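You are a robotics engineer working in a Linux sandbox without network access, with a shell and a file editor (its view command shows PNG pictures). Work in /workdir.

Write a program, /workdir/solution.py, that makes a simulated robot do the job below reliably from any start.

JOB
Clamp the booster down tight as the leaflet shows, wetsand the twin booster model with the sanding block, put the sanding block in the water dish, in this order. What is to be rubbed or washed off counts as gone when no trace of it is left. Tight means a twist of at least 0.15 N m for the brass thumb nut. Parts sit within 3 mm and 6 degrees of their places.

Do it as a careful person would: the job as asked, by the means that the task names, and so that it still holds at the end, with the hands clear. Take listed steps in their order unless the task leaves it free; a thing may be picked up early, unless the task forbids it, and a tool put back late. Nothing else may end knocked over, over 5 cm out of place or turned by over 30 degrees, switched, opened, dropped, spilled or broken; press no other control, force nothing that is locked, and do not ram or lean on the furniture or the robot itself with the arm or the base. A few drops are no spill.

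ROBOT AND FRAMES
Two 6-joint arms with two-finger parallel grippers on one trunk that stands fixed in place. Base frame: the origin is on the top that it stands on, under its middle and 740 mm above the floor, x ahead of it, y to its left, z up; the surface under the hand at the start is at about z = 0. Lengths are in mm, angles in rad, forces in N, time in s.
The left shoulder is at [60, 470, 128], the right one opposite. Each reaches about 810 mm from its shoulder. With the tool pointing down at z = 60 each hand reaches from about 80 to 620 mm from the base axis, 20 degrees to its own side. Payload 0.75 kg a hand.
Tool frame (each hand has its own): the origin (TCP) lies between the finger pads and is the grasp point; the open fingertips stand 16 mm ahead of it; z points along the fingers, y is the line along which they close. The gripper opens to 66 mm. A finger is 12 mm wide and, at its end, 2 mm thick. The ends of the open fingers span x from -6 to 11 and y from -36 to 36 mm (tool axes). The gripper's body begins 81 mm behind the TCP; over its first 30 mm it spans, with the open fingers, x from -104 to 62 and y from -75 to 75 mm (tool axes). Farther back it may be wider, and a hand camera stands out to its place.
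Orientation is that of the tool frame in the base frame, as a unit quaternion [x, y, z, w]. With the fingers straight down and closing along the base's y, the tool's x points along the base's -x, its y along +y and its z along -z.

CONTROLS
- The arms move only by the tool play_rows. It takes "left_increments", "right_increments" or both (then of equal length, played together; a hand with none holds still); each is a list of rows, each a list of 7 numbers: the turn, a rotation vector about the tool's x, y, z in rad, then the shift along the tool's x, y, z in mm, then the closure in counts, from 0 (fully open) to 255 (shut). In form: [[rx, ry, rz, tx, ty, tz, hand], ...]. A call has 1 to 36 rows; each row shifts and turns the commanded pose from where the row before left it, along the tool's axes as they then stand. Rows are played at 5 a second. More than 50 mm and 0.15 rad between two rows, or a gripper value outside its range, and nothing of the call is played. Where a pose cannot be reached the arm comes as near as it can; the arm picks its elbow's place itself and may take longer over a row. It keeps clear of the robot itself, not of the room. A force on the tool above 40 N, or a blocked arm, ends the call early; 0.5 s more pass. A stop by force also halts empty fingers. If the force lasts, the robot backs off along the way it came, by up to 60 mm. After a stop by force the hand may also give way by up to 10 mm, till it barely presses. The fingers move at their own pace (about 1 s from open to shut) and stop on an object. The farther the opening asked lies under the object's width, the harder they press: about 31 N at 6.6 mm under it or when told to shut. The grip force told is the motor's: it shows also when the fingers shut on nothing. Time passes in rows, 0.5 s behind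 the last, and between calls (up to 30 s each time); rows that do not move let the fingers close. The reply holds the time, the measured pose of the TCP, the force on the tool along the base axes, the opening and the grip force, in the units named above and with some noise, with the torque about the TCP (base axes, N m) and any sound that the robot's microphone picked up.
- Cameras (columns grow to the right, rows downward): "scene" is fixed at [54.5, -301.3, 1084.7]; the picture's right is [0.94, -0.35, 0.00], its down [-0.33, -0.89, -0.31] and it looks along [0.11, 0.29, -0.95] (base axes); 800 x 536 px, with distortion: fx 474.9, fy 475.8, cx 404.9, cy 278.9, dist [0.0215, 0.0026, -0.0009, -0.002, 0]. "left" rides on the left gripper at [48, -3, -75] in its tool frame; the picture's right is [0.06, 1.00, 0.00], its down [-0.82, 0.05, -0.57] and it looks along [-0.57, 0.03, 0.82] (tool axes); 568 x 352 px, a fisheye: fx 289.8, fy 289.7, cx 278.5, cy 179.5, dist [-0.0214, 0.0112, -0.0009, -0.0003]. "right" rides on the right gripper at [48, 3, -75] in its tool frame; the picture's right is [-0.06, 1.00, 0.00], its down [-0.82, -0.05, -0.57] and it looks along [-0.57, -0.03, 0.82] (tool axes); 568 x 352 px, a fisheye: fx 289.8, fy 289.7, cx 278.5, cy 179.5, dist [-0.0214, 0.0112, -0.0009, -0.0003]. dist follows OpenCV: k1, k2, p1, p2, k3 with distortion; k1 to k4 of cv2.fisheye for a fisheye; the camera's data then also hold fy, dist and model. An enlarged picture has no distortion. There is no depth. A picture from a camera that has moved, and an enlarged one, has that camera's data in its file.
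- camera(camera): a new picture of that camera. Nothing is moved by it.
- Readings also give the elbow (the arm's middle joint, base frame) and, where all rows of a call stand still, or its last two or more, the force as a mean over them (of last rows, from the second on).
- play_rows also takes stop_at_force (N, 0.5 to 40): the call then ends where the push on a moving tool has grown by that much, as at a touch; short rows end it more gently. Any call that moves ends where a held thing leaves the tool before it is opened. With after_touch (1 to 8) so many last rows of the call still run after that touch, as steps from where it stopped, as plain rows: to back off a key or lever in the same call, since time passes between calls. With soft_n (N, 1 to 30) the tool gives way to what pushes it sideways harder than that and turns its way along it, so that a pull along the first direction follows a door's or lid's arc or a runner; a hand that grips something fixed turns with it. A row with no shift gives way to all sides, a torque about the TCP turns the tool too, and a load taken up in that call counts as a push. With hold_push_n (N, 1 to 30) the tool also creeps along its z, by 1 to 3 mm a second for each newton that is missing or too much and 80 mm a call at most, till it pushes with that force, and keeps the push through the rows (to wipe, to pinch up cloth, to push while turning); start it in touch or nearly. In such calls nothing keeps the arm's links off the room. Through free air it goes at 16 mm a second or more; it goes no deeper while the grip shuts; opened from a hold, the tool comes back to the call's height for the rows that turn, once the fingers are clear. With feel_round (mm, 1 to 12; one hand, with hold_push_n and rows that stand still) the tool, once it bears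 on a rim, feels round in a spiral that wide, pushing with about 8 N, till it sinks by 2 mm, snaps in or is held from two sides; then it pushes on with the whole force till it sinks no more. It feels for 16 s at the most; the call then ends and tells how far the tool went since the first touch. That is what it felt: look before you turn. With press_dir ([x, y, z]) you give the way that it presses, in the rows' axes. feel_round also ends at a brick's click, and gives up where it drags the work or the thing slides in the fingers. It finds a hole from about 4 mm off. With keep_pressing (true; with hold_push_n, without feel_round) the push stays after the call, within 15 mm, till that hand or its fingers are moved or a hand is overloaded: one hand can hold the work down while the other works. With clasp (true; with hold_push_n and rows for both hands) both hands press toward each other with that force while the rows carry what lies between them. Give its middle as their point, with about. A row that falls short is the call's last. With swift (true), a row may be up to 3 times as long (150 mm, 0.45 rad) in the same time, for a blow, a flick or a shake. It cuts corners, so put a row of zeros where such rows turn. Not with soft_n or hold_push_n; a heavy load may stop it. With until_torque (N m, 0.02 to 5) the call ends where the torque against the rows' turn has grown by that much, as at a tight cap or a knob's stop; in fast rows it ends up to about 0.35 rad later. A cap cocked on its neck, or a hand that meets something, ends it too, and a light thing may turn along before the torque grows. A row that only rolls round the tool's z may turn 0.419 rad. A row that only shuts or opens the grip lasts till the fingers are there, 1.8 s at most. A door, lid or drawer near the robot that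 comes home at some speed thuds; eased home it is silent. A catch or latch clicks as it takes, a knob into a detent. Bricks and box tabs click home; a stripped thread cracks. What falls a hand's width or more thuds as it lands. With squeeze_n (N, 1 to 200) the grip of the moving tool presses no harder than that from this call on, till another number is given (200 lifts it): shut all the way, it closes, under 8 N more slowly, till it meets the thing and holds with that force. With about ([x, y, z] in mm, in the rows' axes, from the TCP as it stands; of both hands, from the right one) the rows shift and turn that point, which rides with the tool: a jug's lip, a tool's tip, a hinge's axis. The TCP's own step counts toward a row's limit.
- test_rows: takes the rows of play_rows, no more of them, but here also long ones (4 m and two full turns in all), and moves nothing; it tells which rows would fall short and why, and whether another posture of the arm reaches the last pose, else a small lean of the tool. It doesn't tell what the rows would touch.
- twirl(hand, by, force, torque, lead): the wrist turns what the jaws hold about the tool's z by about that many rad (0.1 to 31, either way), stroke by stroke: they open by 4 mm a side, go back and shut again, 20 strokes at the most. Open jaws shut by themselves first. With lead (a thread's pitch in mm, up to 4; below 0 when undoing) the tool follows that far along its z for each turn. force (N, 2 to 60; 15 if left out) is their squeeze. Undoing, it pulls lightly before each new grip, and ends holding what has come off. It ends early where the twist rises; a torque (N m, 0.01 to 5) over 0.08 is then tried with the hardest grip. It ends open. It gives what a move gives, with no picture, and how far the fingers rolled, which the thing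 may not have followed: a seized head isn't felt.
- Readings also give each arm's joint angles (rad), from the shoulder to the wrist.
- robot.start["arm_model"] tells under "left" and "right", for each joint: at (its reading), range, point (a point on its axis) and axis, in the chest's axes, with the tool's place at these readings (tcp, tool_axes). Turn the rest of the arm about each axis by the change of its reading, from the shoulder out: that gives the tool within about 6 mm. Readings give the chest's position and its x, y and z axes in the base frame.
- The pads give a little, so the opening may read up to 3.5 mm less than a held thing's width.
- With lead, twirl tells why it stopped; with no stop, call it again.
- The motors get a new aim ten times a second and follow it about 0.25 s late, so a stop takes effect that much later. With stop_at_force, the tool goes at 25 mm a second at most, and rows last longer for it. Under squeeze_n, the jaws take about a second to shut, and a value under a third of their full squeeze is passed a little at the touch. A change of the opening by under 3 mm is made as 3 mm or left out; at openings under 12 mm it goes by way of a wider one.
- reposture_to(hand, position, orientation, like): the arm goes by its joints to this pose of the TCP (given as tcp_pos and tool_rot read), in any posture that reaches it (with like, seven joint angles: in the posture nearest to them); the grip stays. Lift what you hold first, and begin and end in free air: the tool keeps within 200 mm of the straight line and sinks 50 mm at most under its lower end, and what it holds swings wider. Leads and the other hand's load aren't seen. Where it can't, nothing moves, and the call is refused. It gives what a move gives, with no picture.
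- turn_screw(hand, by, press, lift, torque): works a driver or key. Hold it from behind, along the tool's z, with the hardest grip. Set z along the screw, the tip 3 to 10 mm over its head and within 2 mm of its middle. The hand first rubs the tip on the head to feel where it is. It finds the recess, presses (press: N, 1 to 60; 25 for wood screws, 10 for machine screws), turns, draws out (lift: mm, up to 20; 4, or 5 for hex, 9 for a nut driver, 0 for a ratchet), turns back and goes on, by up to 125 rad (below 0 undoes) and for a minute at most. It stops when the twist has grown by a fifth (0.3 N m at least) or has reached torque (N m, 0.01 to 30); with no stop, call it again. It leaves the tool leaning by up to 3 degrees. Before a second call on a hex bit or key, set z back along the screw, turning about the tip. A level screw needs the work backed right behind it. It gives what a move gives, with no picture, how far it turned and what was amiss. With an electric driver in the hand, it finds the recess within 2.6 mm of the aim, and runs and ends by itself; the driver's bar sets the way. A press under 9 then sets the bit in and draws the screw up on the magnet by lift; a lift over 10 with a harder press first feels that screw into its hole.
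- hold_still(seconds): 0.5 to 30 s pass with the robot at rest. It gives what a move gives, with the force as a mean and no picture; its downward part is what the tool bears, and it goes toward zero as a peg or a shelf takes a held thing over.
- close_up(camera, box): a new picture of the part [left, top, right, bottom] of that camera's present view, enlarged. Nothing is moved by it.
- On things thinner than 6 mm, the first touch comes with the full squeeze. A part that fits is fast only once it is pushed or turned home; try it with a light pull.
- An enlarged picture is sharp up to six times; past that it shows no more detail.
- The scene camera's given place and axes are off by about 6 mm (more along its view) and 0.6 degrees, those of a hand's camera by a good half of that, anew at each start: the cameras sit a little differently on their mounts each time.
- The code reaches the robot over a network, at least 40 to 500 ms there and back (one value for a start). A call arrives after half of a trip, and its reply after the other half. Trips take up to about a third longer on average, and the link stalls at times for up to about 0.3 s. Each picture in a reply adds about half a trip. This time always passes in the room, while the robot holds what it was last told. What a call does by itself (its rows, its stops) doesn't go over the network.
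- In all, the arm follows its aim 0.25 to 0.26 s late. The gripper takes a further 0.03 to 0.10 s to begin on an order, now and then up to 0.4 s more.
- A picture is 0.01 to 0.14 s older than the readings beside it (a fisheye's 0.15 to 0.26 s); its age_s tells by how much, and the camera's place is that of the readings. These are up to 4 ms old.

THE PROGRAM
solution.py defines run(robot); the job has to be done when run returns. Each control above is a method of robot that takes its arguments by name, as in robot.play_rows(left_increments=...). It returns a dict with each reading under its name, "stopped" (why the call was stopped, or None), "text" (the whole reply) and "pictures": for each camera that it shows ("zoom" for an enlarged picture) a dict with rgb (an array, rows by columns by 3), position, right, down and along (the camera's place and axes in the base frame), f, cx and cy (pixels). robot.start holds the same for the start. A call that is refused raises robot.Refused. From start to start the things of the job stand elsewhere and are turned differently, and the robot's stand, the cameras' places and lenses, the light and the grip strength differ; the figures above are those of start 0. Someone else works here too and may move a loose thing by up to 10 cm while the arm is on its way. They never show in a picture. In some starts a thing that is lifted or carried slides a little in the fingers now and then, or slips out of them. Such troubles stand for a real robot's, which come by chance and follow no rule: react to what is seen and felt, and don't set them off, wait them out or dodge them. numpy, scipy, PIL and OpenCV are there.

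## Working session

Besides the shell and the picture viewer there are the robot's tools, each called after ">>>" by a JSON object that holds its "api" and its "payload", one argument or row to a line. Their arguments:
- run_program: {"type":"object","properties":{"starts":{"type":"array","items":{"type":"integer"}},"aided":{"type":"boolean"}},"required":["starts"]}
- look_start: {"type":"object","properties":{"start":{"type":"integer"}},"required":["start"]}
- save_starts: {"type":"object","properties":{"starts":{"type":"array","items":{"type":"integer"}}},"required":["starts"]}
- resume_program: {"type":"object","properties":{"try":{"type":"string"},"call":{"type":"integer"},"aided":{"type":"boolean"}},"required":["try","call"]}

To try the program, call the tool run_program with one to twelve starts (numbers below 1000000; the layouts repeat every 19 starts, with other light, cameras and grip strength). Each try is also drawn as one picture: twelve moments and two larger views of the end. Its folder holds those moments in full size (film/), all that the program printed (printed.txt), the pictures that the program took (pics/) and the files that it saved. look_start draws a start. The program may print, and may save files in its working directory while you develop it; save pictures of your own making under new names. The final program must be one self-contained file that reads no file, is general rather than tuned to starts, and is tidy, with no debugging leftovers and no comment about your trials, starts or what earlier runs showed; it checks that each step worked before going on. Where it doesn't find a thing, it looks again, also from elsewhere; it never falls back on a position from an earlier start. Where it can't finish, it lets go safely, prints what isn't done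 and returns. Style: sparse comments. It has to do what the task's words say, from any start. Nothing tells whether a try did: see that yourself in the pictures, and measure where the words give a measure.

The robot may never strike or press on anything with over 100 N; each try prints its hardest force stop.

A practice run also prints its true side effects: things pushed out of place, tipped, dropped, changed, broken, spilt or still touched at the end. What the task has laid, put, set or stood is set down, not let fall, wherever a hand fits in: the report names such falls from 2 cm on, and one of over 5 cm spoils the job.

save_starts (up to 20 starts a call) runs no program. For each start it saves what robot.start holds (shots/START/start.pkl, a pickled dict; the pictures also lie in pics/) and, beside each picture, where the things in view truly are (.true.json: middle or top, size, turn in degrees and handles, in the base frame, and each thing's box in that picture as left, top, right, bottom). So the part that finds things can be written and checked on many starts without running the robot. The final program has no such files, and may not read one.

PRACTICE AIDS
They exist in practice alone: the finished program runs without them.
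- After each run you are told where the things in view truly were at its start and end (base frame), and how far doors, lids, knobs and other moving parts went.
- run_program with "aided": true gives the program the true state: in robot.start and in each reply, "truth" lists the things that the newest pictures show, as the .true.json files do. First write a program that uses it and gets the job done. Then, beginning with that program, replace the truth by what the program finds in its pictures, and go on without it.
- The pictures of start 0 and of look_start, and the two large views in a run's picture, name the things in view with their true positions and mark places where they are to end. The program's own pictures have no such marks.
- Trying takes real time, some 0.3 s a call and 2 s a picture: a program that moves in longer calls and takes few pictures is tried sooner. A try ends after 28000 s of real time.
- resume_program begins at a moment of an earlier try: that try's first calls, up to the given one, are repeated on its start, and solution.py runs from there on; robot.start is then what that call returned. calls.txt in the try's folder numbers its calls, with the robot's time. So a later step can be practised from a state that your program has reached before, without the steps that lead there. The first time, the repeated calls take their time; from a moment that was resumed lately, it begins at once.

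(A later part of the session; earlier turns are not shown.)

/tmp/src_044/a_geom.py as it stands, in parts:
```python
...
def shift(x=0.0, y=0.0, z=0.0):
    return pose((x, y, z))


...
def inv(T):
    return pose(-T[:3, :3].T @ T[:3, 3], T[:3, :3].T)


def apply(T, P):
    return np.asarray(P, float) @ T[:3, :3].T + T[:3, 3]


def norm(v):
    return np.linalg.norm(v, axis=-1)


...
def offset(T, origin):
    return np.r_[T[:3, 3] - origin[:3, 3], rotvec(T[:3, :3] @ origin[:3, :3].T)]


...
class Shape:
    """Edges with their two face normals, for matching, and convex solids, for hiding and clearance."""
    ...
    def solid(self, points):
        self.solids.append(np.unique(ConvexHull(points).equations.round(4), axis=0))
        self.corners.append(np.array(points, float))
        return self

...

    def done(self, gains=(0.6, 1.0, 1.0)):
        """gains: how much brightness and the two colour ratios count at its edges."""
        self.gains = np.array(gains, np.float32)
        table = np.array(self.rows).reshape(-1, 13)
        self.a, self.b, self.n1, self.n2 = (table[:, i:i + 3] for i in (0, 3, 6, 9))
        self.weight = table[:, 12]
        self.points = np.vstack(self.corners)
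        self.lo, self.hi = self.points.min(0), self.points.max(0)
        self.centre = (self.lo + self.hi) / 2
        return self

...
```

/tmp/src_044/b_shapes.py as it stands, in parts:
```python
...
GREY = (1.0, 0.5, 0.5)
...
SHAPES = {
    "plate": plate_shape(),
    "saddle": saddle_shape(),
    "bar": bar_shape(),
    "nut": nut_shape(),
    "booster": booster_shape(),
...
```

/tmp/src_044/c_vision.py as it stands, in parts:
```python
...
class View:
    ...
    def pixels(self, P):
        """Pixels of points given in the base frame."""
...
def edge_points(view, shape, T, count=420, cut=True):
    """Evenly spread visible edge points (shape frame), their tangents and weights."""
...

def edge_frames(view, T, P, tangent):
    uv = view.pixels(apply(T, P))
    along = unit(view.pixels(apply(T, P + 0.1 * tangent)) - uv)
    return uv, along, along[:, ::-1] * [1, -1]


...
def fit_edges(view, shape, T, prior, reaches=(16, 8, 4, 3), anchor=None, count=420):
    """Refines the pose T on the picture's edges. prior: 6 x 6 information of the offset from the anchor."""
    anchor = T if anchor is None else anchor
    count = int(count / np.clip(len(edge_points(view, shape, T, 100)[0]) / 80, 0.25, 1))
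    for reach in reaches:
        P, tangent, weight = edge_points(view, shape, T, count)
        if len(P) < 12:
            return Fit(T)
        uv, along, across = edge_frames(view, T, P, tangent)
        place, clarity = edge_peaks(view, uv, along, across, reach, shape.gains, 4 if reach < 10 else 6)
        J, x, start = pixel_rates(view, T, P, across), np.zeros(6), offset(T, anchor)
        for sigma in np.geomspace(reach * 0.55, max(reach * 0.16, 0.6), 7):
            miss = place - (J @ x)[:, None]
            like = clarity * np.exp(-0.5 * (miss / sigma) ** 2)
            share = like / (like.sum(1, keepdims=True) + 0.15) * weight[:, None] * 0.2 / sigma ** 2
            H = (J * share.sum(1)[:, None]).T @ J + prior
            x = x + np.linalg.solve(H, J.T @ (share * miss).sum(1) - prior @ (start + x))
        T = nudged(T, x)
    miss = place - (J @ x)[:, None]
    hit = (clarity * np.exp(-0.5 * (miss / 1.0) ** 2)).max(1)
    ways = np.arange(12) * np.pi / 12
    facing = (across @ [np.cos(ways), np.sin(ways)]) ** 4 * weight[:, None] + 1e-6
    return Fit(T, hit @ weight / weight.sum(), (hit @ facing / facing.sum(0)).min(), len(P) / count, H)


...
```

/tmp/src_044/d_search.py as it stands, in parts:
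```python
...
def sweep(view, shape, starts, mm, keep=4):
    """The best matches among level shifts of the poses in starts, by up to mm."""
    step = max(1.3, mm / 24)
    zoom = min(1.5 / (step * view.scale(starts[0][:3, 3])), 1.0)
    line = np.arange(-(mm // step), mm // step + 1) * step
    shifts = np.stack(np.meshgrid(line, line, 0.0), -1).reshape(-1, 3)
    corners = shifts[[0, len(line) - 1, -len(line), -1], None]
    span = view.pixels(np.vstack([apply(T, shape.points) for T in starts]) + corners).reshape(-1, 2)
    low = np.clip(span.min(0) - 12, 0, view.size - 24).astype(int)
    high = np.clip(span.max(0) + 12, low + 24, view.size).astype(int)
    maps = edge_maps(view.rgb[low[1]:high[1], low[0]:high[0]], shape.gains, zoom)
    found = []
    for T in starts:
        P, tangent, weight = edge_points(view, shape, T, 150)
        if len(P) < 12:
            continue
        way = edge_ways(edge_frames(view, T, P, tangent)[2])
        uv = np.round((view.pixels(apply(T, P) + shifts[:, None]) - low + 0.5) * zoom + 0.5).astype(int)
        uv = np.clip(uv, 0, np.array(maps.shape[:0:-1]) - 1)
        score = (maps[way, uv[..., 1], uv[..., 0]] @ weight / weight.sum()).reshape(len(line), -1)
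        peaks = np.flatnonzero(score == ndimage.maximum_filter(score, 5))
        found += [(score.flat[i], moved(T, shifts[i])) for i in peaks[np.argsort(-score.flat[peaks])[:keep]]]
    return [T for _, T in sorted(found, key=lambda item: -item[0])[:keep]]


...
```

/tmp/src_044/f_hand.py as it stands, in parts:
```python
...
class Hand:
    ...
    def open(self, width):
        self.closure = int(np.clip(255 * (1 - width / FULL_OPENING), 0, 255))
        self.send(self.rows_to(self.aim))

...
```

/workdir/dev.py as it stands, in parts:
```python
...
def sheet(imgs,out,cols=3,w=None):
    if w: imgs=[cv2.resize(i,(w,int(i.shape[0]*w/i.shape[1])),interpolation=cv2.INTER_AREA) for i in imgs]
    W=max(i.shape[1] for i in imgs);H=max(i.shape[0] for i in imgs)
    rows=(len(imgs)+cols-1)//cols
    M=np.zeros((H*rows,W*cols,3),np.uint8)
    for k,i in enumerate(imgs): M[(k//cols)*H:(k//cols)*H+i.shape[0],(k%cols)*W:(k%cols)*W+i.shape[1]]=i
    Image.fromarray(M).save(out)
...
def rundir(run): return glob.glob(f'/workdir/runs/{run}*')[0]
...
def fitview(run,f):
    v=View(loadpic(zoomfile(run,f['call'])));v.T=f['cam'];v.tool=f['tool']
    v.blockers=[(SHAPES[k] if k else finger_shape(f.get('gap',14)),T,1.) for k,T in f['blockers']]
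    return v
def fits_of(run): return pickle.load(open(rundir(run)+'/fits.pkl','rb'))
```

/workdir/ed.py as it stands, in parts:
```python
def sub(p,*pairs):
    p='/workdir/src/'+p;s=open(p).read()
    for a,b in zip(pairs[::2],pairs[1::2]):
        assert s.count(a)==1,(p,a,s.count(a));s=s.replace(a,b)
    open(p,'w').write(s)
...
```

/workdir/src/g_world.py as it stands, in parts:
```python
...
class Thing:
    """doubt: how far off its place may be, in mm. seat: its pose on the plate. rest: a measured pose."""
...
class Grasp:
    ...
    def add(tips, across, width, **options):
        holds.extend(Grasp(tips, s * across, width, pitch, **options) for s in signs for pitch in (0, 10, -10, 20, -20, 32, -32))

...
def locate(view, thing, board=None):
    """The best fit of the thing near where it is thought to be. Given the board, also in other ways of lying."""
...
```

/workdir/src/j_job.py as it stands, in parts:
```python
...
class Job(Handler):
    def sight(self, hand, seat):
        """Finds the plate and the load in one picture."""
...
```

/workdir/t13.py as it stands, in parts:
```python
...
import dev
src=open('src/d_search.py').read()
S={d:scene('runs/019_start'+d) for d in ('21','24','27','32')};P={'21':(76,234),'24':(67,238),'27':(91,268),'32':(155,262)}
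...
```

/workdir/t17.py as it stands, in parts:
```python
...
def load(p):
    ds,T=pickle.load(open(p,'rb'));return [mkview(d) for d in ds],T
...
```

View /workdir/v/m.png

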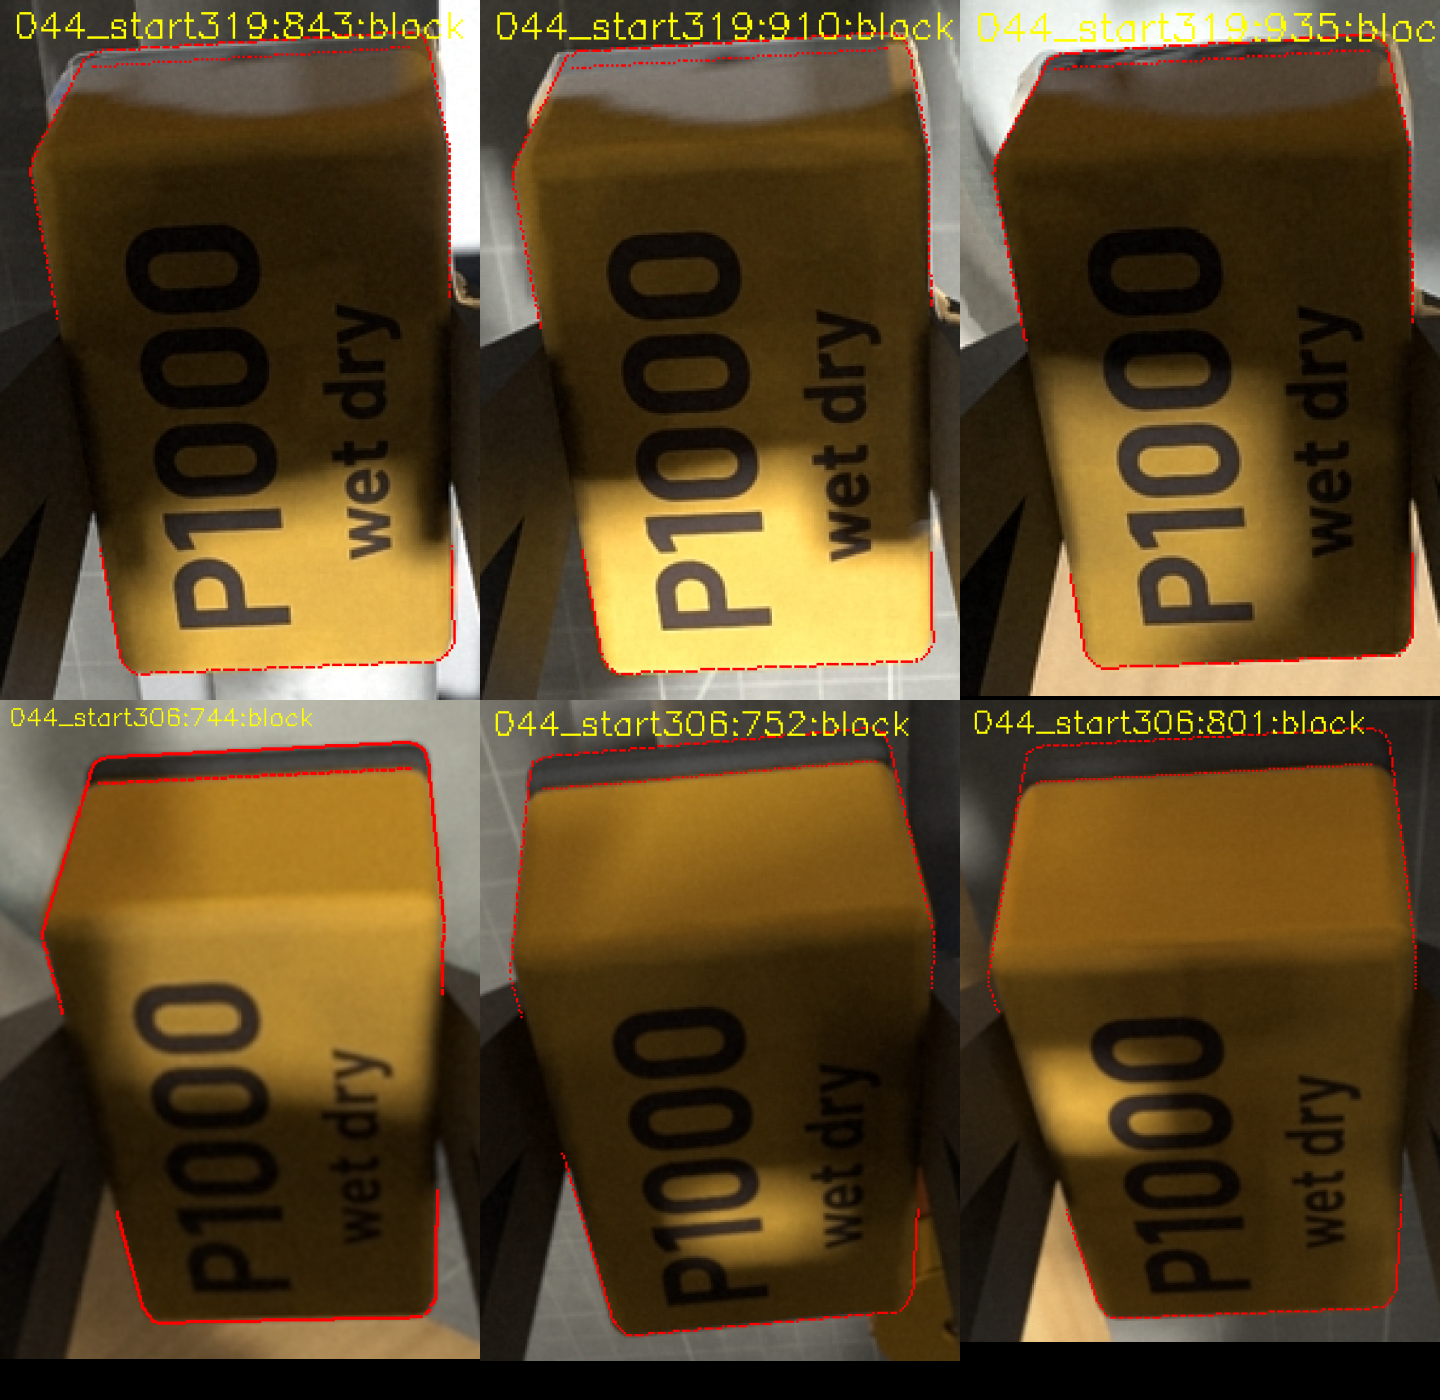

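```bash
cd /workdir && python - <<'EOF'
from ed import sub, block
sub('a_geom.py','''    def done(self, gains''','''    def add(self, part, T):
        R = T[:3, :3].T
        self.rows += list(np.c_[apply(T, part.a), apply(T, part.b), part.n1 @ R, part.n2 @ R, part.weight])
        for corners in part.corners:
            self.solid(apply(T, corners))
        return self

    def done(self, gains''')
sub('c_vision.py','''def edge_frames(''','''def enough(view, shape, T, count):
    """How many edge points to ask for, so that about count of them are in sight."""
    return int(count / np.clip(len(edge_points(view, shape, T, 100)[0]) / 80, 0.2, 1))


def edge_frames(''',
'''    count = int(count / np.clip(len(edge_points(view, shape, T, 100)[0]) / 80, 0.25, 1))
''','''    count = enough(view, shape, T, count)
''')
sub('d_search.py','''    found = []
    for T in starts:
        P, tangent, weight = edge_points(view, shape, T, 150)''','''    found, count = [], enough(view, shape, starts[0], 150)
    for T in starts:
        P, tangent, weight = edge_points(view, shape, T, count)''')
EOF
cat > t51.py <<'EOF'
from dev import *
import copy
for run in sys.argv[1:]:
    cks=[pickle.load(open(f,'rb')) for f in glob.glob(rundir(run)+'/ck_*.pkl')]
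    ck0=min(cks,key=lambda c:c['calls'])
    rest=[t for t in ck0['things'] if t['kind']=='plate'][0]['rest']
    print(run)
    for f in fits_of(run):
        if f['kind']!='plate': continue
        done=[c for c in cks if c['calls']<=f['call']]
        if not done: continue
        ck=max(done,key=lambda c:c['calls'])
        parts=[(t['kind'],t['seat']) for t in ck['things'] if t['seat'] is not None and t['kind']!='nut']
        if not any(k=='booster' for k,_ in parts): continue
        v=fitview(run,f)
        th=Thing('plate',f['guess'],3);th.rest=rest
        t0=time.time();a=locate(v,th);t1=time.time()
        s=Shape().add(SHAPES['plate'],np.eye(4))
        for k,T in parts: s.add(SHAPES[k],T)
        th.shape=s.done(GREY)
        v.blockers=[b for b,(k,T) in zip(v.blockers,f['blockers']) if not any(k==kk and norm(offset(inv(f['guess'])@T,S)[:3])<3 for kk,S in parts)]
        b=locate(v,th);t2=time.time()
        th.doubt=25; th.T=f['guess']@shift(14,-9); c=locate(v,th)
        d=lambda T:(inv(f['guess'])@T@shift(z=60))[:3,3]-[0,0,60]
        print(f['call'],len(parts),'old %.2f'%f['score'],d(f['T']).round(1),'| %.2f/%.2f'%(a.score,a.sight),d(a.T).round(1),'| comp %.2f/%.2f'%(b.score,b.sight),d(b.T).round(1),'| wide %.2f'%c.score,d(c.T).round(1),'%.1f %.1f'%(t1-t0,t2-t1))
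EOF
python t51.py 044_start306 044_start308 044_start305 | sed -E 's/\[ +/[/g; s/ +/ /g'
```

```text
044_start306
333 4 old 0.83 [0. -0.6 -0.6] | 0.84/0.13 [0.1 -0.7 -0.6] | comp 0.62/0.10 [0.4 -0.9 0.5] | wide 0.63 [0.2 -1.2 -0.9] 0.7 0.7
335 4 old 0.84 [-0.1 -0. -0.2] | 0.84/0.13 [-0. -0.1 -0.2] | comp 0.66/0.10 [0.3 -0.2 0.9] | wide 0.66 [0.3 -0.2 0.9] 0.7 0.7
439 5 old 0.79 [-0.9 1.3 0.8] | 0.79/0.18 [-0.9 1.3 0.8] | comp 0.52/0.14 [-0.5 1.3 1.4] | wide 0.52 [-0.5 1.3 1.5] 0.7 0.8
441 5 old 0.80 [-0. 0.2 1.4] | 0.80/0.18 [-0. 0.2 1.4] | comp 0.56/0.15 [0.4 0.3 2.3] | wide 0.56 [0.4 0.3 2.3] 0.6 0.7
501 6 old 0.74 [1.7 -0.2 2.2] | 0.74/0.18 [1.7 -0.2 2.1] | comp 0.51/0.21 [0.7 0. 0.8] | wide 0.51 [0.7 0.1 0.8] 0.7 0.7
503 6 old 0.70 [-0.2 0.1 -0.3] | 0.70/0.19 [-0.2 0.1 -0.3] | comp 0.51/0.21 [-1.3 0.3 -1.3] | wide 0.52 [-1.3 0.3 -1.3] 0.6 0.7
604 6 old 0.56 [-2.3 0.7 -3.9] | 0.56/0.27 [-2.3 0.7 -3.9] | comp 0.46/0.29 [-2.2 0.5 -1.3] | wide 0.46 [-2.2 0.6 -1.4] 0.5 0.6
606 6 old 0.56 [-0.3 0. 0.1] | 0.56/0.28 [-0.3 0. 0.1] | comp 0.47/0.28 [-0.3 -0.3 2.6] | wide 0.47 [-0.3 -0.3 2.6] 0.5 0.5
638 6 old 0.27 [-8.1 -22.1 4.6] | 0.21/0.36 [-3.6 4.5 0.2] | comp 0.16/0.44 [3.7 2.5 0.2] | wide 0.50 [-18.7 -17.9 2. ] 0.4 0.4
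642 6 old 0.59 [21.9 29.1 1.6] | 0.44/0.35 [-4.4 -8.9 1. ] | comp 0.31/0.35 [3.7 -7.2 2.8] | wide 0.59 [-18.1 -16.7 1.7] 0.4 0.4
646 6 old 0.21 [1.2 -6.3 -2.1] | 0.21/0.36 [1.2 -6.3 -2.1] | comp 0.14/0.39 [6. -6.2 -1. ] | wide 0.17 [33.1 -4.8 0.3] 0.5 0.4
663 6 old 0.23 [-41.4 -43.5 -1.4] | 0.13/0.41 [-17.4 -6. 0.7] | comp 0.17/0.43 [-8.5 -6.3 -1.1] | wide 0.21 [-13.9 -17. -2.7] 0.4 0.4
667 6 old 0.48 [-36.7 -47.9 -1.2] | 0.25/0.30 [-10. -9.5 -0.8] | comp 0.16/0.44 [-2.1 -7.4 0.6] | wide 0.17 [-17.8 -7.1 1. ] 0.4 0.4
671 6 old 0.44 [-0.3 -1.3 0.2] | 0.44/0.30 [-0.3 -1.3 0.2] | comp 0.52/0.36 [0.1 -0.9 1. ] | wide 0.52 [0.1 -0.9 1. ] 0.5 0.4
752 6 old 0.53 [22.1 1.5 -0.6] | 0.53/0.14 [22.2 1.5 -0.6] | comp 0.46/0.13 [0.5 1.7 1.4] | wide 0.46 [0.5 1.7 1.5] 0.8 0.9
905 6 old 0.57 [-0.5 -1.2 0.1] | 0.57/0.33 [-0.5 -1.2 0.1] | comp 0.35/0.42 [-5.1 -1. -0.2] | wide 0.37 [-15.1 -0.8 0.2] 0.5 0.5
1039 6 old 0.57 [0.4 0.1 0.1] | 0.57/0.34 [0.3 0. 0.1] | comp 0.36/0.42 [-4.6 0.3 0.6] | wide 0.36 [-14.5 0.2 0.2] 0.5 0.5
1172 6 old 0.58 [-0.1 -0.2 -0.2] | 0.58/0.34 [-0.2 -0.2 -0.2] | comp 0.35/0.43 [-4.9 -0.2 -0. ] | wide 0.35 [-5. -0.1 0.1] 0.5 0.5
044_start308
235 4 old 0.87 [1.2 -0.9 1.3] | 0.87/0.18 [1.2 -0.9 1.3] | comp 0.63/0.17 [1.2 -1.2 2.7] | wide 0.62 [1.2 -1.2 2.7] 0.6 0.6
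237 4 old 0.88 [0.7 -0.2 0.2] | 0.87/0.19 [0.7 -0.2 0.2] | comp 0.64/0.19 [0.7 -0.6 1.5] | wide 0.63 [0.7 -0.6 1.5] 0.6 0.6
266 5 old 0.78 [-2.1 0.6 1.5] | 0.78/0.16 [-2.2 0.6 1.6] | comp 0.64/0.12 [-1.6 0.4 -0. ] | wide 0.63 [-1.6 0.4 -0.2] 0.7 0.7
268 5 old 0.78 [-0.3 0.3 0.1] | 0.78/0.17 [-0.4 0.3 0.1] | comp 0.62/0.13 [0.4 -0. -0.1] | wide 0.61 [0.3 0. -0.1] 0.7 0.8
304 6 old 0.89 [1.7 0.4 -3.7] | 0.89/0.18 [1.7 0.4 -3.7] | comp 0.60/0.20 [2. -0. -1.7] | wide 0.60 [2. -0.1 -1.7] 0.7 0.7
306 6 old 0.82 [-0.2 -0.1 0. ] | 0.83/0.18 [-0.2 -0.1 0. ] | comp 0.57/0.18 [0.1 -0.5 2.1] | wide 0.58 [0.1 -0.5 2.1] 0.7 0.7
334 6 old 0.53 [8.8 25.4 0.2] | 0.32/0.27 [1.9 11.7 1.4] | comp 0.11/0.47 [2.2 -5.8 1.3] | wide 0.40 [-9.5 25.3 1. ] 0.6 0.4
338 6 old 0.75 [-7.2 1.9 -0.1] | 0.75/0.25 [-7.5 1.5 0.5] | comp 0.47/0.31 [7. -0.6 3.8] | wide 0.49 [-5.9 -0.6 3.8] 0.5 0.5
342 6 old 0.66 [-12.3 -0.2 0.8] | 0.66/0.28 [-12.6 -0.5 1.2] | comp 0.66/0.32 [-13.2 -1.4 2.8] | wide 0.66 [-13.2 -1.4 2.8] 0.6 0.5
475 6 old 0.86 [-4.4 2.3 -2.2] | 0.86/0.14 [-4.4 2.3 -2.2] | comp 0.49/0.22 [-6.4 2.4 0.4] | wide 0.49 [-6.4 2.4 0.4] 0.8 0.7
477 6 old 0.86 [-5.1 -0.1 0.5] | 0.86/0.13 [-5.1 -0.1 0.4] | comp 0.46/0.19 [-1.6 0.1 2.8] | wide 0.47 [-1.7 0. 2.9] 0.8 0.7
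524 6 old 0.78 [-3.1 8. -0.1] | 0.78/0.31 [-3.1 8. -0.1] | comp 0.42/0.43 [-2.2 8.8 1.8] | wide 0.41 [-2.3 8.7 1.6] 0.5 0.4
528 6 old 0.72 [-1.9 1. -0.8] | 0.72/0.52 [-1.9 1. -0.8] | comp 0.43/0.57 [-1.4 1.3 0.4] | wide 0.43 [-1.4 1.3 0.4] 0.4 0.4
617 6 old 0.76 [21. -0.8 1.6] | 0.81/0.13 [12.3 -0.7 1.6] | comp 0.44/0.13 [1.8 0.7 4. ] | wide 0.44 [1.8 0.7 4. ] 0.9 0.9
674 6 old 0.81 [-0.7 -0.6 1.4] | 0.81/0.13 [-0.7 -0.6 1.4] | comp 0.36/0.12 [-0.8 0.1 1.4] | wide 0.36 [-0.7 0.1 1.4] 0.8 0.9
749 6 old 0.79 [2.5 3.8 -1.5] | 0.79/0.13 [2.6 3.8 -1.5] | comp 0.36/0.13 [-2.8 4.7 1.6] | wide 0.36 [17. 5.1 1.6] 0.8 0.8
799 6 old 0.72 [-2.8 -0.2 1.6] | 0.72/0.14 [-2.9 -0.2 1.6] | comp 0.36/0.12 [10.6 0.3 2.4] | wide 0.36 [10.6 0.3 2.4] 0.8 0.8
893 6 old 0.80 [-6.2 1. -1.1] | 0.81/0.14 [-6.5 1. -1.1] | comp 0.34/0.16 [-0.2 1.4 -1.2] | wide 0.29 [12.7 1.3 -1.3] 0.9 0.9
044_start305
380 4 old 0.67 [0.4 -0.6 0.1] | 0.66/0.10 [0.4 -0.6 0.1] | comp 0.44/0.15 [1. 0.3 2.3] | wide 0.44 [1. 0.3 2.3] 0.7 0.7
382 4 old 0.63 [0.5 0.4 1.3] | 0.64/0.12 [0.5 0.4 1.2] | comp 0.45/0.19 [0.4 0.6 2.4] | wide 0.45 [0.4 0.6 2.4] 0.7 0.7
441 5 old 0.78 [-2.2 -0.5 2. ] | 0.78/0.15 [-2.2 -0.5 2.1] | comp 0.63/0.13 [-1.6 -0.6 2.5] | wide 0.62 [-1.7 -0.4 2.1] 0.7 0.8
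443 5 old 0.86 [-0.5 -0.3 -0.1] | 0.86/0.18 [-0.5 -0.3 -0.2] | comp 0.69/0.15 [0.4 -0.1 -0. ] | wide 0.69 [0.4 -0.1 -0.1] 0.7 0.7
507 6 old 0.87 [3. 1.1 -0.1] | 0.87/0.17 [3. 1.1 -0.1] | comp 0.61/0.20 [2.4 0.6 -1.6] | wide 0.61 [2.4 0.6 -1.6] 0.7 0.7
509 6 old 0.84 [0.3 0.1 -0. ] | 0.84/0.18 [0.2 0.1 -0.2] | comp 0.60/0.19 [-0.5 -0.5 -1. ] | wide 0.60 [-0.5 -0.5 -1. ] 0.8 0.7
581 6 old 0.82 [-4.5 -2.3 -0.1] | 0.82/0.17 [-4.5 -2.3 -0.1] | comp 0.59/0.18 [-4.6 -2.3 -0.7] | wide 0.59 [-4.6 -2.3 -0.7] 0.9 0.8
583 6 old 0.86 [-0.3 -0.3 0.8] | 0.87/0.16 [-0.4 -0.3 0.7] | comp 0.59/0.17 [0.1 0.2 0.8] | wide 0.59 [0.1 0.2 0.7] 0.8 0.9
671 6 old 0.82 [-1. -1. -2.8] | 0.82/0.16 [-1.2 -1. -2.8] | comp 0.58/0.16 [1.3 -1.2 -2.1] | wide 0.57 [1.3 -1.2 -2.1] 0.8 0.9
726 6 old 0.90 [3.4 0.1 0.6] | 0.91/0.15 [3.3 0.1 0.6] | comp 0.61/0.15 [2.1 0.1 1. ] | wide 0.62 [2.1 0.1 0.9] 0.9 0.9
783 6 old 0.93 [-6.2 -0.6 0. ] | 0.93/0.15 [-6.2 -0.6 0. ] | comp 0.59/0.16 [-1.4 -0.3 0.6] | wide 0.59 [-1.5 -0.3 0.6] 0.9 0.8
834 6 old 0.86 [6. 0.4 0.3] | 0.86/0.12 [6. 0.4 0.3] | comp 0.56/0.13 [4.6 0.4 1.2] | wide 0.56 [4.6 0.4 1.2] 0.9 0.8
```

```bash
cd /workdir && cat > t52.py <<'EOF'
from dev import *
ims=[]
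for a in sys.argv[1:]:
    run,call=a.split(':');call=int(call)
    cks=[pickle.load(open(f,'rb')) for f in glob.glob(rundir(run)+'/ck_*.pkl')]
    rest=[t for t in min(cks,key=lambda c:c['calls'])['things'] if t['kind']=='plate'][0]['rest']
    f=[f for f in fits_of(run) if f['kind']=='plate' and f['call']==call][0]
    ck=max([c for c in cks if c['calls']<=call],key=lambda c:c['calls'])
    parts=[(t['kind'],t['seat']) for t in ck['things'] if t['seat'] is not None and t['kind']!='nut']
    v=fitview(run,f);th=Thing('plate',f['guess'],30);th.rest=rest
    s=Shape().add(SHAPES['plate'],np.eye(4))
    for k,T in parts: s.add(SHAPES[k],T)
    th.shape=s.done(GREY)
    v.blockers=[b for b,(k,T) in zip(v.blockers,f['blockers']) if not any(k==kk and norm(offset(inv(f['guess'])@T,S)[:3])<3 for kk,S in parts)]
    b=locate(v,th);print(a,b.score,(inv(f['guess'])@b.T)[:3,3])
    im=cv2.resize(v.rgb,None,fx=1.4,fy=1.4,interpolation=cv2.INTER_CUBIC)
    P,t,w=edge_points(v,th.shape,b.T,4000)
    for u in v.pixels(apply(b.T,P)): cv2.circle(im,tuple(np.round((u+.5)*1.4-.5).astype(int)),1,(255,0,0),-1)
    ims.append(im)
sheet(ims,"v/m.png",2,800)
EOF
python t52.py 044_start306:905 044_start306:752 044_start308:674 044_start305:726
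```

```text
044_start306:905 0.42889785733240704 [-21.1  -0.9   0.8]
044_start306:752 0.46152754377975935 [0.9 1.4 1.4]
044_start308:674 0.3606458164210794 [-0.9 -0.5  1.4]
044_start305:726 0.6141797714946301 [ 1.6 -0.   1. ]
```

View /workdir/v/m.png

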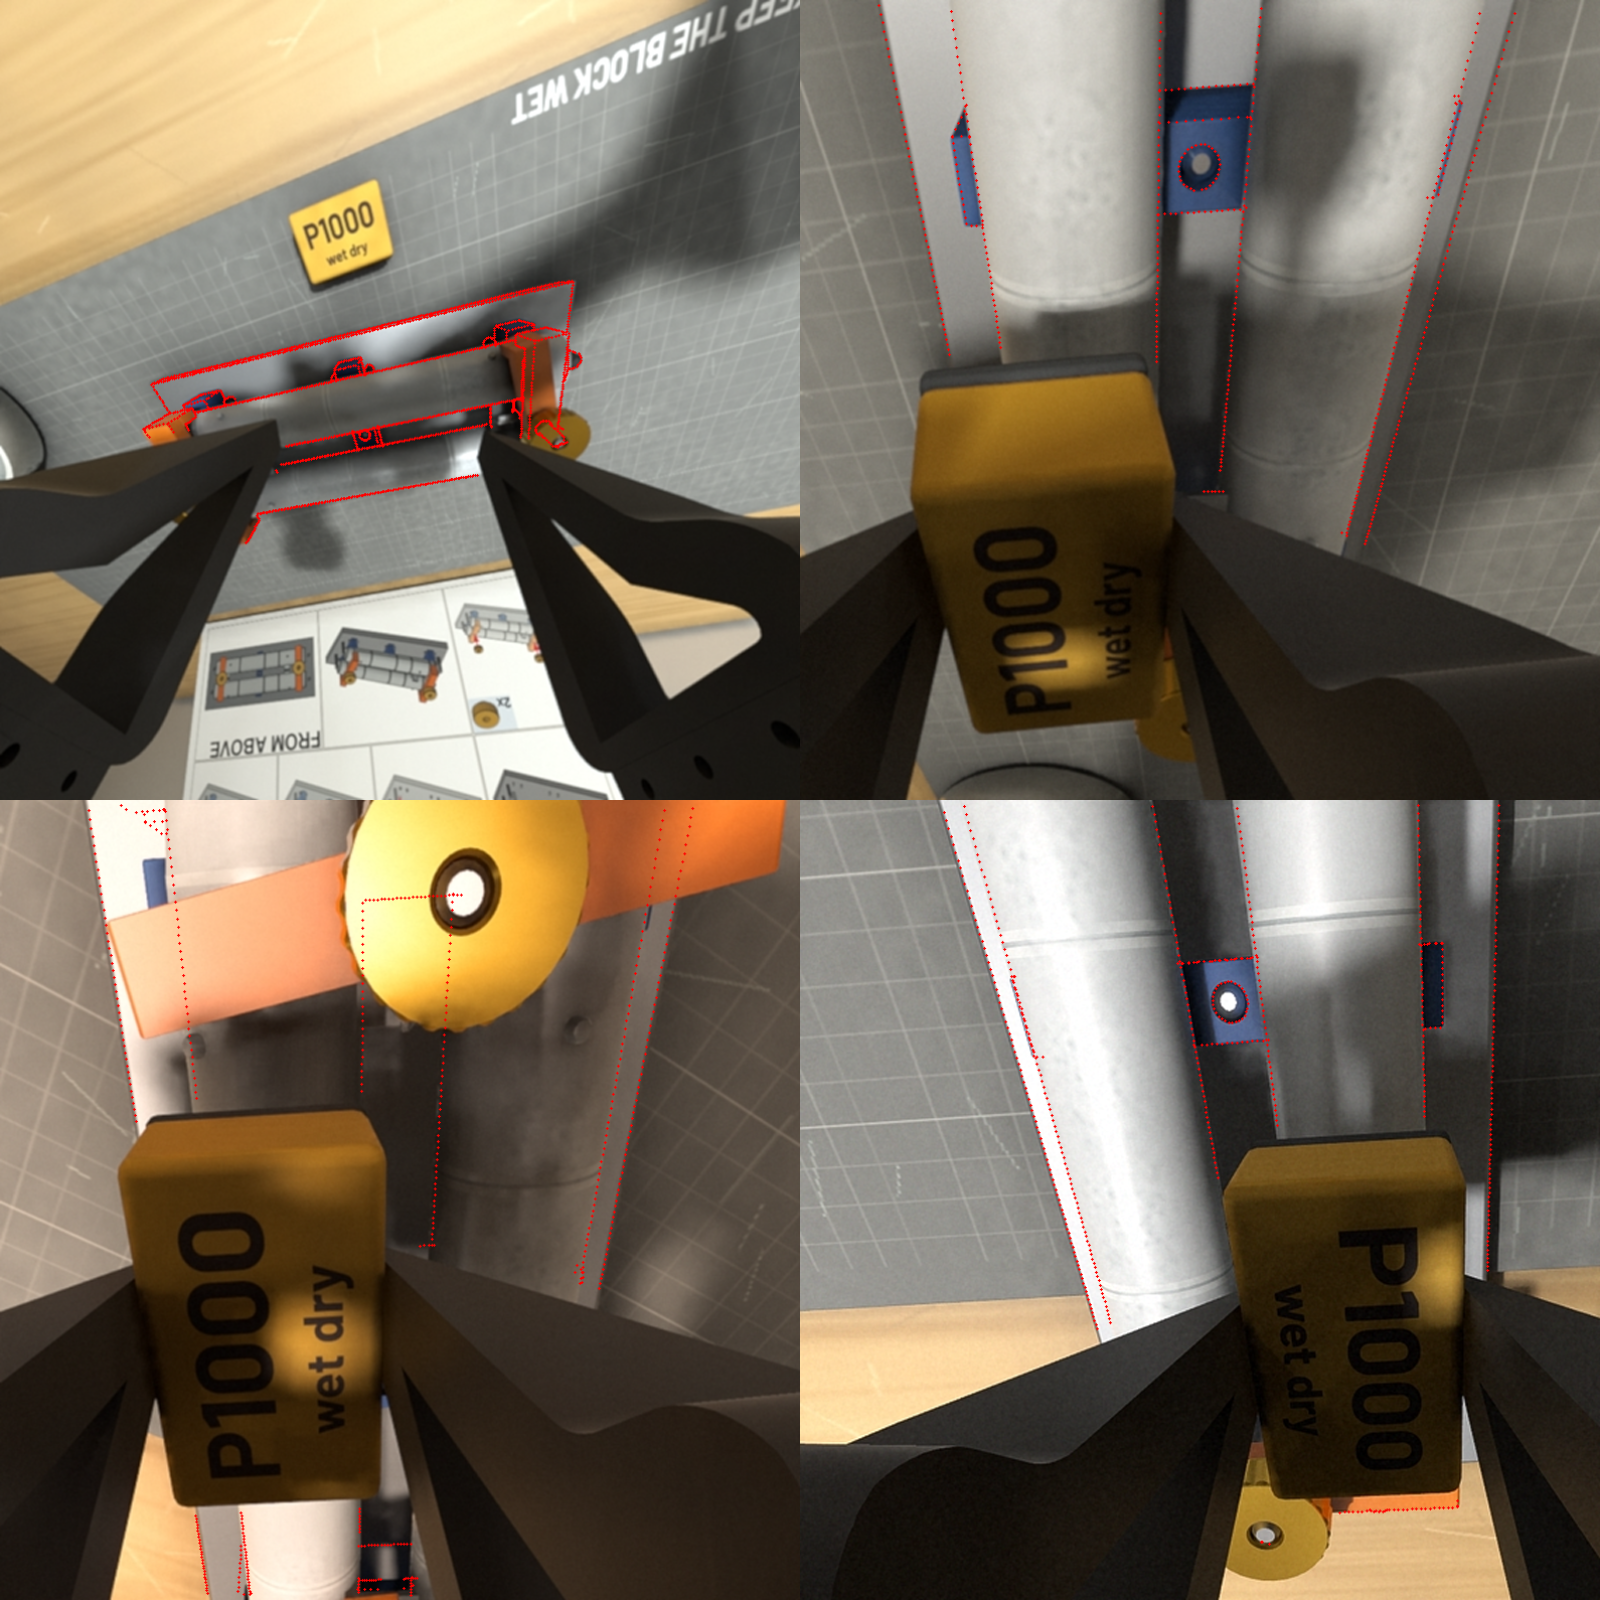

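```bash
cd /workdir && sed -i "s/        v=fitview(run,f)$/        v=fitview(run,f);parts=[p for p in parts if p[0]!='booster']/; s/th.doubt=25; th.T=f\['guess'\]@shift(14,-9)/th.doubt=35; th.T=f['guess']@shift(6,-9)/" t51.py && python t51.py 044_start306 044_start308 044_start305 044_start319 044_start311 | sed -E 's/\[ +/[/g; s/ +/ /g' | awk -F'|' '{print $1,"|",$3,"|",$4}'
```

```text
044_start306 |  | 
333 3 old 0.83 [0. -0.6 -0.6]  |  comp 0.79/0.08 [0.4 -0. 1.2]  |  wide 0.79 [0.3 0.5 1.4] 0.7 0.7
335 3 old 0.84 [-0.1 -0. -0.2]  |  comp 0.78/0.08 [0.2 1.1 1.6]  |  wide 0.78 [0.2 1.1 1.6] 0.7 0.7
439 4 old 0.79 [-0.9 1.3 0.8]  |  comp 0.73/0.10 [-0.8 1.4 1. ]  |  wide 0.73 [-0.8 1.4 1. ] 0.7 0.7
441 4 old 0.80 [-0. 0.2 1.4]  |  comp 0.80/0.10 [-0. 0.2 2.2]  |  wide 0.80 [-0. 0.2 2.2] 0.6 0.7
501 5 old 0.74 [1.7 -0.2 2.2]  |  comp 0.65/0.17 [0.7 0.5 1.5]  |  wide 0.65 [0.7 0.5 1.5] 0.7 0.8
503 5 old 0.70 [-0.2 0.1 -0.3]  |  comp 0.62/0.17 [-1.3 0.7 -1.1]  |  wide 0.62 [-1.3 0.7 -1.1] 0.7 0.7
604 5 old 0.56 [-2.3 0.7 -3.9]  |  comp 0.55/0.27 [-2.2 0.4 -0.9]  |  wide 0.55 [-2.2 0.4 -0.9] 0.5 0.5
606 5 old 0.56 [-0.3 0. 0.1]  |  comp 0.53/0.27 [-0.3 -0.4 2.7]  |  wide 0.53 [-0.3 -0.4 2.7] 0.5 0.6
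638 5 old 0.27 [-8.1 -22.1 4.6]  |  comp 0.14/0.37 [4.8 4.4 1.2]  |  wide 0.32 [-20.3 -20.5 -0.1] 0.5 0.5
642 5 old 0.59 [21.9 29.1 1.6]  |  comp 0.31/0.27 [-2.9 8.4 -1.2]  |  wide 0.52 [-18. -15.5 -0.8] 0.5 0.6
646 5 old 0.21 [1.2 -6.3 -2.1]  |  comp 0.12/0.36 [-3. -6.2 -1.2]  |  wide 0.19 [-28.5 -5.8 -5.6] 0.5 0.5
663 5 old 0.23 [-41.4 -43.5 -1.4]  |  comp 0.08/0.34 [-4.9 -5.4 -1.5]  |  wide 0.15 [5.5 26.2 -0.1] 0.4 0.5
667 5 old 0.48 [-36.7 -47.9 -1.2]  |  comp 0.19/0.30 [-8.3 -10.1 0.4]  |  wide 0.22 [-26.3 -46.2 -2.3] 0.5 0.5
671 5 old 0.44 [-0.3 -1.3 0.2]  |  comp 0.46/0.32 [-0.1 -1. 0.8]  |  wide 0.46 [-0.1 -1. 0.8] 0.5 0.5
752 5 old 0.53 [22.1 1.5 -0.6]  |  comp 0.58/0.08 [0.1 1.2 -0.5]  |  wide 0.58 [0.1 1.2 -0.5] 0.8 0.9
905 5 old 0.57 [-0.5 -1.2 0.1]  |  comp 0.32/0.32 [-5.2 -1.4 0.5]  |  wide 0.41 [-22.5 -1.4 -1.1] 0.5 0.5
1039 5 old 0.57 [0.4 0.1 0.1]  |  comp 0.32/0.33 [-6.6 -0. 1.3]  |  wide 0.42 [-21. -0. 1.2] 0.5 0.5
1172 5 old 0.58 [-0.1 -0.2 -0.2]  |  comp 0.30/0.33 [1.1 -0.7 -0.8]  |  wide 0.42 [-21.6 -0.2 0.9] 0.5 0.5
044_start308 |  | 
235 3 old 0.87 [1.2 -0.9 1.3]  |  comp 0.85/0.12 [1.2 -0.8 2.4]  |  wide 0.85 [1.2 -0.8 2.4] 0.6 0.7
237 3 old 0.88 [0.7 -0.2 0.2]  |  comp 0.83/0.14 [0.6 -0.1 1.4]  |  wide 0.83 [0.6 -0.1 1.4] 0.6 0.7
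266 4 old 0.78 [-2.1 0.6 1.5]  |  comp 0.77/0.10 [-2. 0.6 0.8]  |  wide 0.77 [-2. 0.6 0.8] 0.7 0.8
268 4 old 0.78 [-0.3 0.3 0.1]  |  comp 0.75/0.10 [-0.2 0.4 -0.7]  |  wide 0.75 [-0.2 0.4 -0.7] 0.7 0.7
304 5 old 0.89 [1.7 0.4 -3.7]  |  comp 0.74/0.16 [2. 0.1 -1.4]  |  wide 0.74 [2. 0.1 -1.4] 0.7 0.7
306 5 old 0.82 [-0.2 -0.1 0. ]  |  comp 0.75/0.15 [0.1 -0.3 2.2]  |  wide 0.75 [0.1 -0.3 2.2] 0.7 0.7
334 5 old 0.53 [8.8 25.4 0.2]  |  comp 0.07/0.35 [3.1 -4.7 -0.3]  |  wide 0.35 [-10.3 24.3 2.7] 0.5 0.4
338 5 old 0.75 [-7.2 1.9 -0.1]  |  comp 0.41/0.24 [-7.7 1.5 0.6]  |  wide 0.57 [-21.7 1.3 1. ] 0.5 0.5
342 5 old 0.66 [-12.3 -0.2 0.8]  |  comp 0.66/0.28 [-12.9 -1. 2.1]  |  wide 0.66 [-12.9 -1. 2.1] 0.5 0.5
475 5 old 0.86 [-4.4 2.3 -2.2]  |  comp 0.64/0.15 [-5.8 1.8 -2.1]  |  wide 0.64 [-5.8 1.8 -2.1] 0.7 0.7
477 5 old 0.86 [-5.1 -0.1 0.5]  |  comp 0.68/0.14 [-1. -0.7 0.5]  |  wide 0.68 [-1. -0.7 0.5] 0.7 0.8
524 5 old 0.78 [-3.1 8. -0.1]  |  comp 0.40/0.29 [-2.2 8.1 1.2]  |  wide 0.39 [-2.3 8.1 1. ] 0.4 0.5
528 5 old 0.72 [-1.9 1. -0.8]  |  comp 0.43/0.49 [-1.7 1.2 -0.5]  |  wide 0.43 [-1.7 1.2 -0.5] 0.3 0.4
617 5 old 0.76 [21. -0.8 1.6]  |  comp 0.65/0.09 [1.7 -0.9 1.7]  |  wide 0.65 [1.7 -0.9 1.7] 0.8 0.8
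674 5 old 0.81 [-0.7 -0.6 1.4]  |  comp 0.42/0.10 [-4.3 -0.6 1.5]  |  wide 0.50 [-10.6 -0.6 1.5] 0.8 0.8
749 5 old 0.79 [2.5 3.8 -1.5]  |  comp 0.49/0.09 [0.4 3.7 -1.5]  |  wide 0.54 [11.1 3.8 -1.6] 0.8 0.8
799 5 old 0.72 [-2.8 -0.2 1.6]  |  comp 0.48/0.09 [3.4 -0.4 1.7]  |  wide 0.55 [6.6 -1.1 2.4] 0.8 0.8
893 5 old 0.80 [-6.2 1. -1.1]  |  comp 0.49/0.11 [1.3 1. -1.2]  |  wide 0.49 [1.4 1. -1.2] 0.8 0.8
044_start305 |  | 
380 3 old 0.67 [0.4 -0.6 0.1]  |  comp 0.63/0.08 [1. 0.8 2.2]  |  wide 0.35 [9. -10.1 1.7] 0.7 0.6
382 3 old 0.63 [0.5 0.4 1.3]  |  comp 0.59/0.10 [0.5 1.3 2.3]  |  wide 0.30 [8.8 -25.8 0.2] 0.7 0.7
441 4 old 0.78 [-2.2 -0.5 2. ]  |  comp 0.77/0.08 [-2.2 -0.6 1.3]  |  wide 0.77 [-2.2 -0.6 1.3] 0.7 0.8
443 4 old 0.86 [-0.5 -0.3 -0.1]  |  comp 0.80/0.11 [-0.3 -0.3 -0.6]  |  wide 0.80 [-0.3 -0.3 -0.6] 0.6 0.8
507 5 old 0.87 [3. 1.1 -0.1]  |  comp 0.73/0.16 [2.5 0.5 -1.7]  |  wide 0.72 [2.5 0.5 -1.6] 0.7 0.7
509 5 old 0.84 [0.3 0.1 -0. ]  |  comp 0.68/0.15 [-0.3 0.1 -1.7]  |  wide 0.68 [-0.3 0. -1.5] 0.7 0.7
581 5 old 0.82 [-4.5 -2.3 -0.1]  |  comp 0.79/0.14 [-4.6 -2.4 0.1]  |  wide 0.79 [-4.6 -2.4 0.1] 0.8 0.8
583 5 old 0.86 [-0.3 -0.3 0.8]  |  comp 0.77/0.14 [0.2 0.1 -0.1]  |  wide 0.77 [0.2 0.1 -0.2] 0.8 0.8
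671 5 old 0.82 [-1. -1. -2.8]  |  comp 0.77/0.08 [0.6 -1.4 -2.3]  |  wide 0.77 [0.6 -1.4 -2.3] 0.8 0.8
726 5 old 0.90 [3.4 0.1 0.6]  |  comp 0.82/0.11 [2.1 0.2 0.8]  |  wide 0.82 [2.1 0.2 0.8] 0.8 0.8
783 5 old 0.93 [-6.2 -0.6 0. ]  |  comp 0.84/0.08 [-2.2 -0.5 0.1]  |  wide 0.84 [-2.2 -0.5 0.1] 0.8 0.8
834 5 old 0.86 [6. 0.4 0.3]  |  comp 0.76/0.08 [4.6 0.5 0.4]  |  wide 0.76 [4.6 0.5 0.4] 0.8 0.8
044_start319 |  | 
410 3 old 0.73 [-0.1 0.8 4.4]  |  comp 0.63/0.18 [-0.5 0.8 4.2]  |  wide 0.63 [-0.5 0.8 4.3] 0.5 0.6
412 3 old 0.71 [0.1 0. -1. ]  |  comp 0.65/0.17 [-0.3 0.2 -1.6]  |  wide 0.65 [-0.3 0.2 -1.6] 0.5 0.7
445 4 old 0.73 [-0.9 -0.8 -1.4]  |  comp 0.69/0.13 [-0.9 -0.9 -2.2]  |  wide 0.69 [-0.9 -0.9 -2.2] 0.6 0.8
447 4 old 0.75 [0.3 0.7 -0. ]  |  comp 0.72/0.12 [0.3 0.8 -0.9]  |  wide 0.72 [0.3 0.8 -0.9] 0.6 0.7
498 5 old 0.71 [0.3 0. 1.3]  |  comp 0.65/0.18 [0.4 0.5 -0.5]  |  wide 0.65 [0.4 0.5 -0.5] 0.6 0.8
500 5 old 0.72 [0.1 0.6 -0.2]  |  comp 0.67/0.18 [0.3 0.8 -1.6]  |  wide 0.68 [0.3 0.8 -1.3] 0.6 0.7
574 5 old 0.89 [-3.2 1.1 -2.7]  |  comp 0.67/0.17 [-3.8 1.2 -1.7]  |  wide 0.68 [-3.8 1.3 -1.7] 0.8 0.7
576 5 old 0.85 [-0.2 -0.2 -0.1]  |  comp 0.69/0.19 [-0.7 0. 0.7]  |  wide 0.70 [-0.7 0. 0.7] 0.6 0.6
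668 5 old 0.66 [2.7 3. -1. ]  |  comp 0.54/0.16 [2.7 2.7 -0.3]  |  wide 0.54 [2.7 2.7 -0.3] 0.8 0.8
742 5 old 0.77 [0.4 -0.2 0.9]  |  comp 0.71/0.10 [-1. -0.2 0.8]  |  wide 0.71 [-1. -0.2 0.8] 0.8 0.9
805 5 old 0.88 [1.2 0.4 0.4]  |  comp 0.77/0.09 [-0.6 0.5 0.4]  |  wide 0.77 [-0.6 0.5 0.4] 0.8 0.8
855 5 old 0.89 [-1.7 -0.6 0.9]  |  comp 0.72/0.10 [-3.1 -0. 1.3]  |  wide 0.72 [-3.1 -0. 1.3] 0.8 0.8
044_start311 |  | 
271 3 old 0.74 [-0.7 1.9 -3.2]  |  comp 0.68/0.10 [0.2 3.2 2. ]  |  wide 0.61 [0.3 3.3 2. ] 0.7 0.6
273 3 old 0.69 [0.2 1.5 1.1]  |  comp 0.68/0.09 [1.3 2.1 3.5]  |  wide 0.68 [1.3 2.1 3.5] 0.7 0.7
309 4 old 0.69 [1.5 -4.2 0.1]  |  comp 0.66/0.07 [1.5 -4.1 0.1]  |  wide 0.68 [1.2 8.5 1.4] 0.8 0.7
311 4 old 0.73 [0.2 0.3 -0. ]  |  comp 0.71/0.05 [0.2 0.3 0. ]  |  wide 0.72 [0.2 0.3 0. ] 0.7 0.8
347 5 old 0.68 [-0.9 1.7 2.1]  |  comp 0.62/0.17 [-1.5 1.4 2.8]  |  wide 0.62 [-1.5 1.4 2.8] 0.7 0.8
349 5 old 0.71 [-0.7 0. -0.2]  |  comp 0.64/0.15 [-0.9 -0.2 0.8]  |  wide 0.64 [-0.9 -0.2 0.8] 0.7 0.8
458 5 old 0.74 [-4. 0.4 -0. ]  |  comp 0.66/0.14 [-4.3 0.7 0.1]  |  wide 0.66 [-4.3 0.7 0.1] 0.8 0.8
460 5 old 0.80 [-0.1 -0.1 0.8]  |  comp 0.73/0.14 [-0.2 0.2 0.3]  |  wide 0.73 [-0.2 0.2 0.3] 0.8 0.8
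550 5 old 0.71 [6. 3.3 -2.8]  |  comp 0.65/0.08 [0.9 2.9 -2.4]  |  wide 0.61 [1.9 2.6 -1.7] 0.8 0.8
603 5 old 0.73 [-4.6 -0.3 1.3]  |  comp 0.68/0.10 [-5.2 -0.6 1.5]  |  wide 0.68 [-5.2 -0.6 1.5] 0.8 0.8
684 5 old 0.90 [3.6 1.5 -0.6]  |  comp 0.83/0.07 [0.1 1. 0.2]  |  wide 0.69 [8.4 1.5 -0.6] 0.8 0.8
733 5 old 0.93 [-2.5 -1.3 1.1]  |  comp 0.78/0.08 [-4.6 -1.5 1.1]  |  wide 0.78 [-4.6 -1.5 1.1] 0.9 0.9
```

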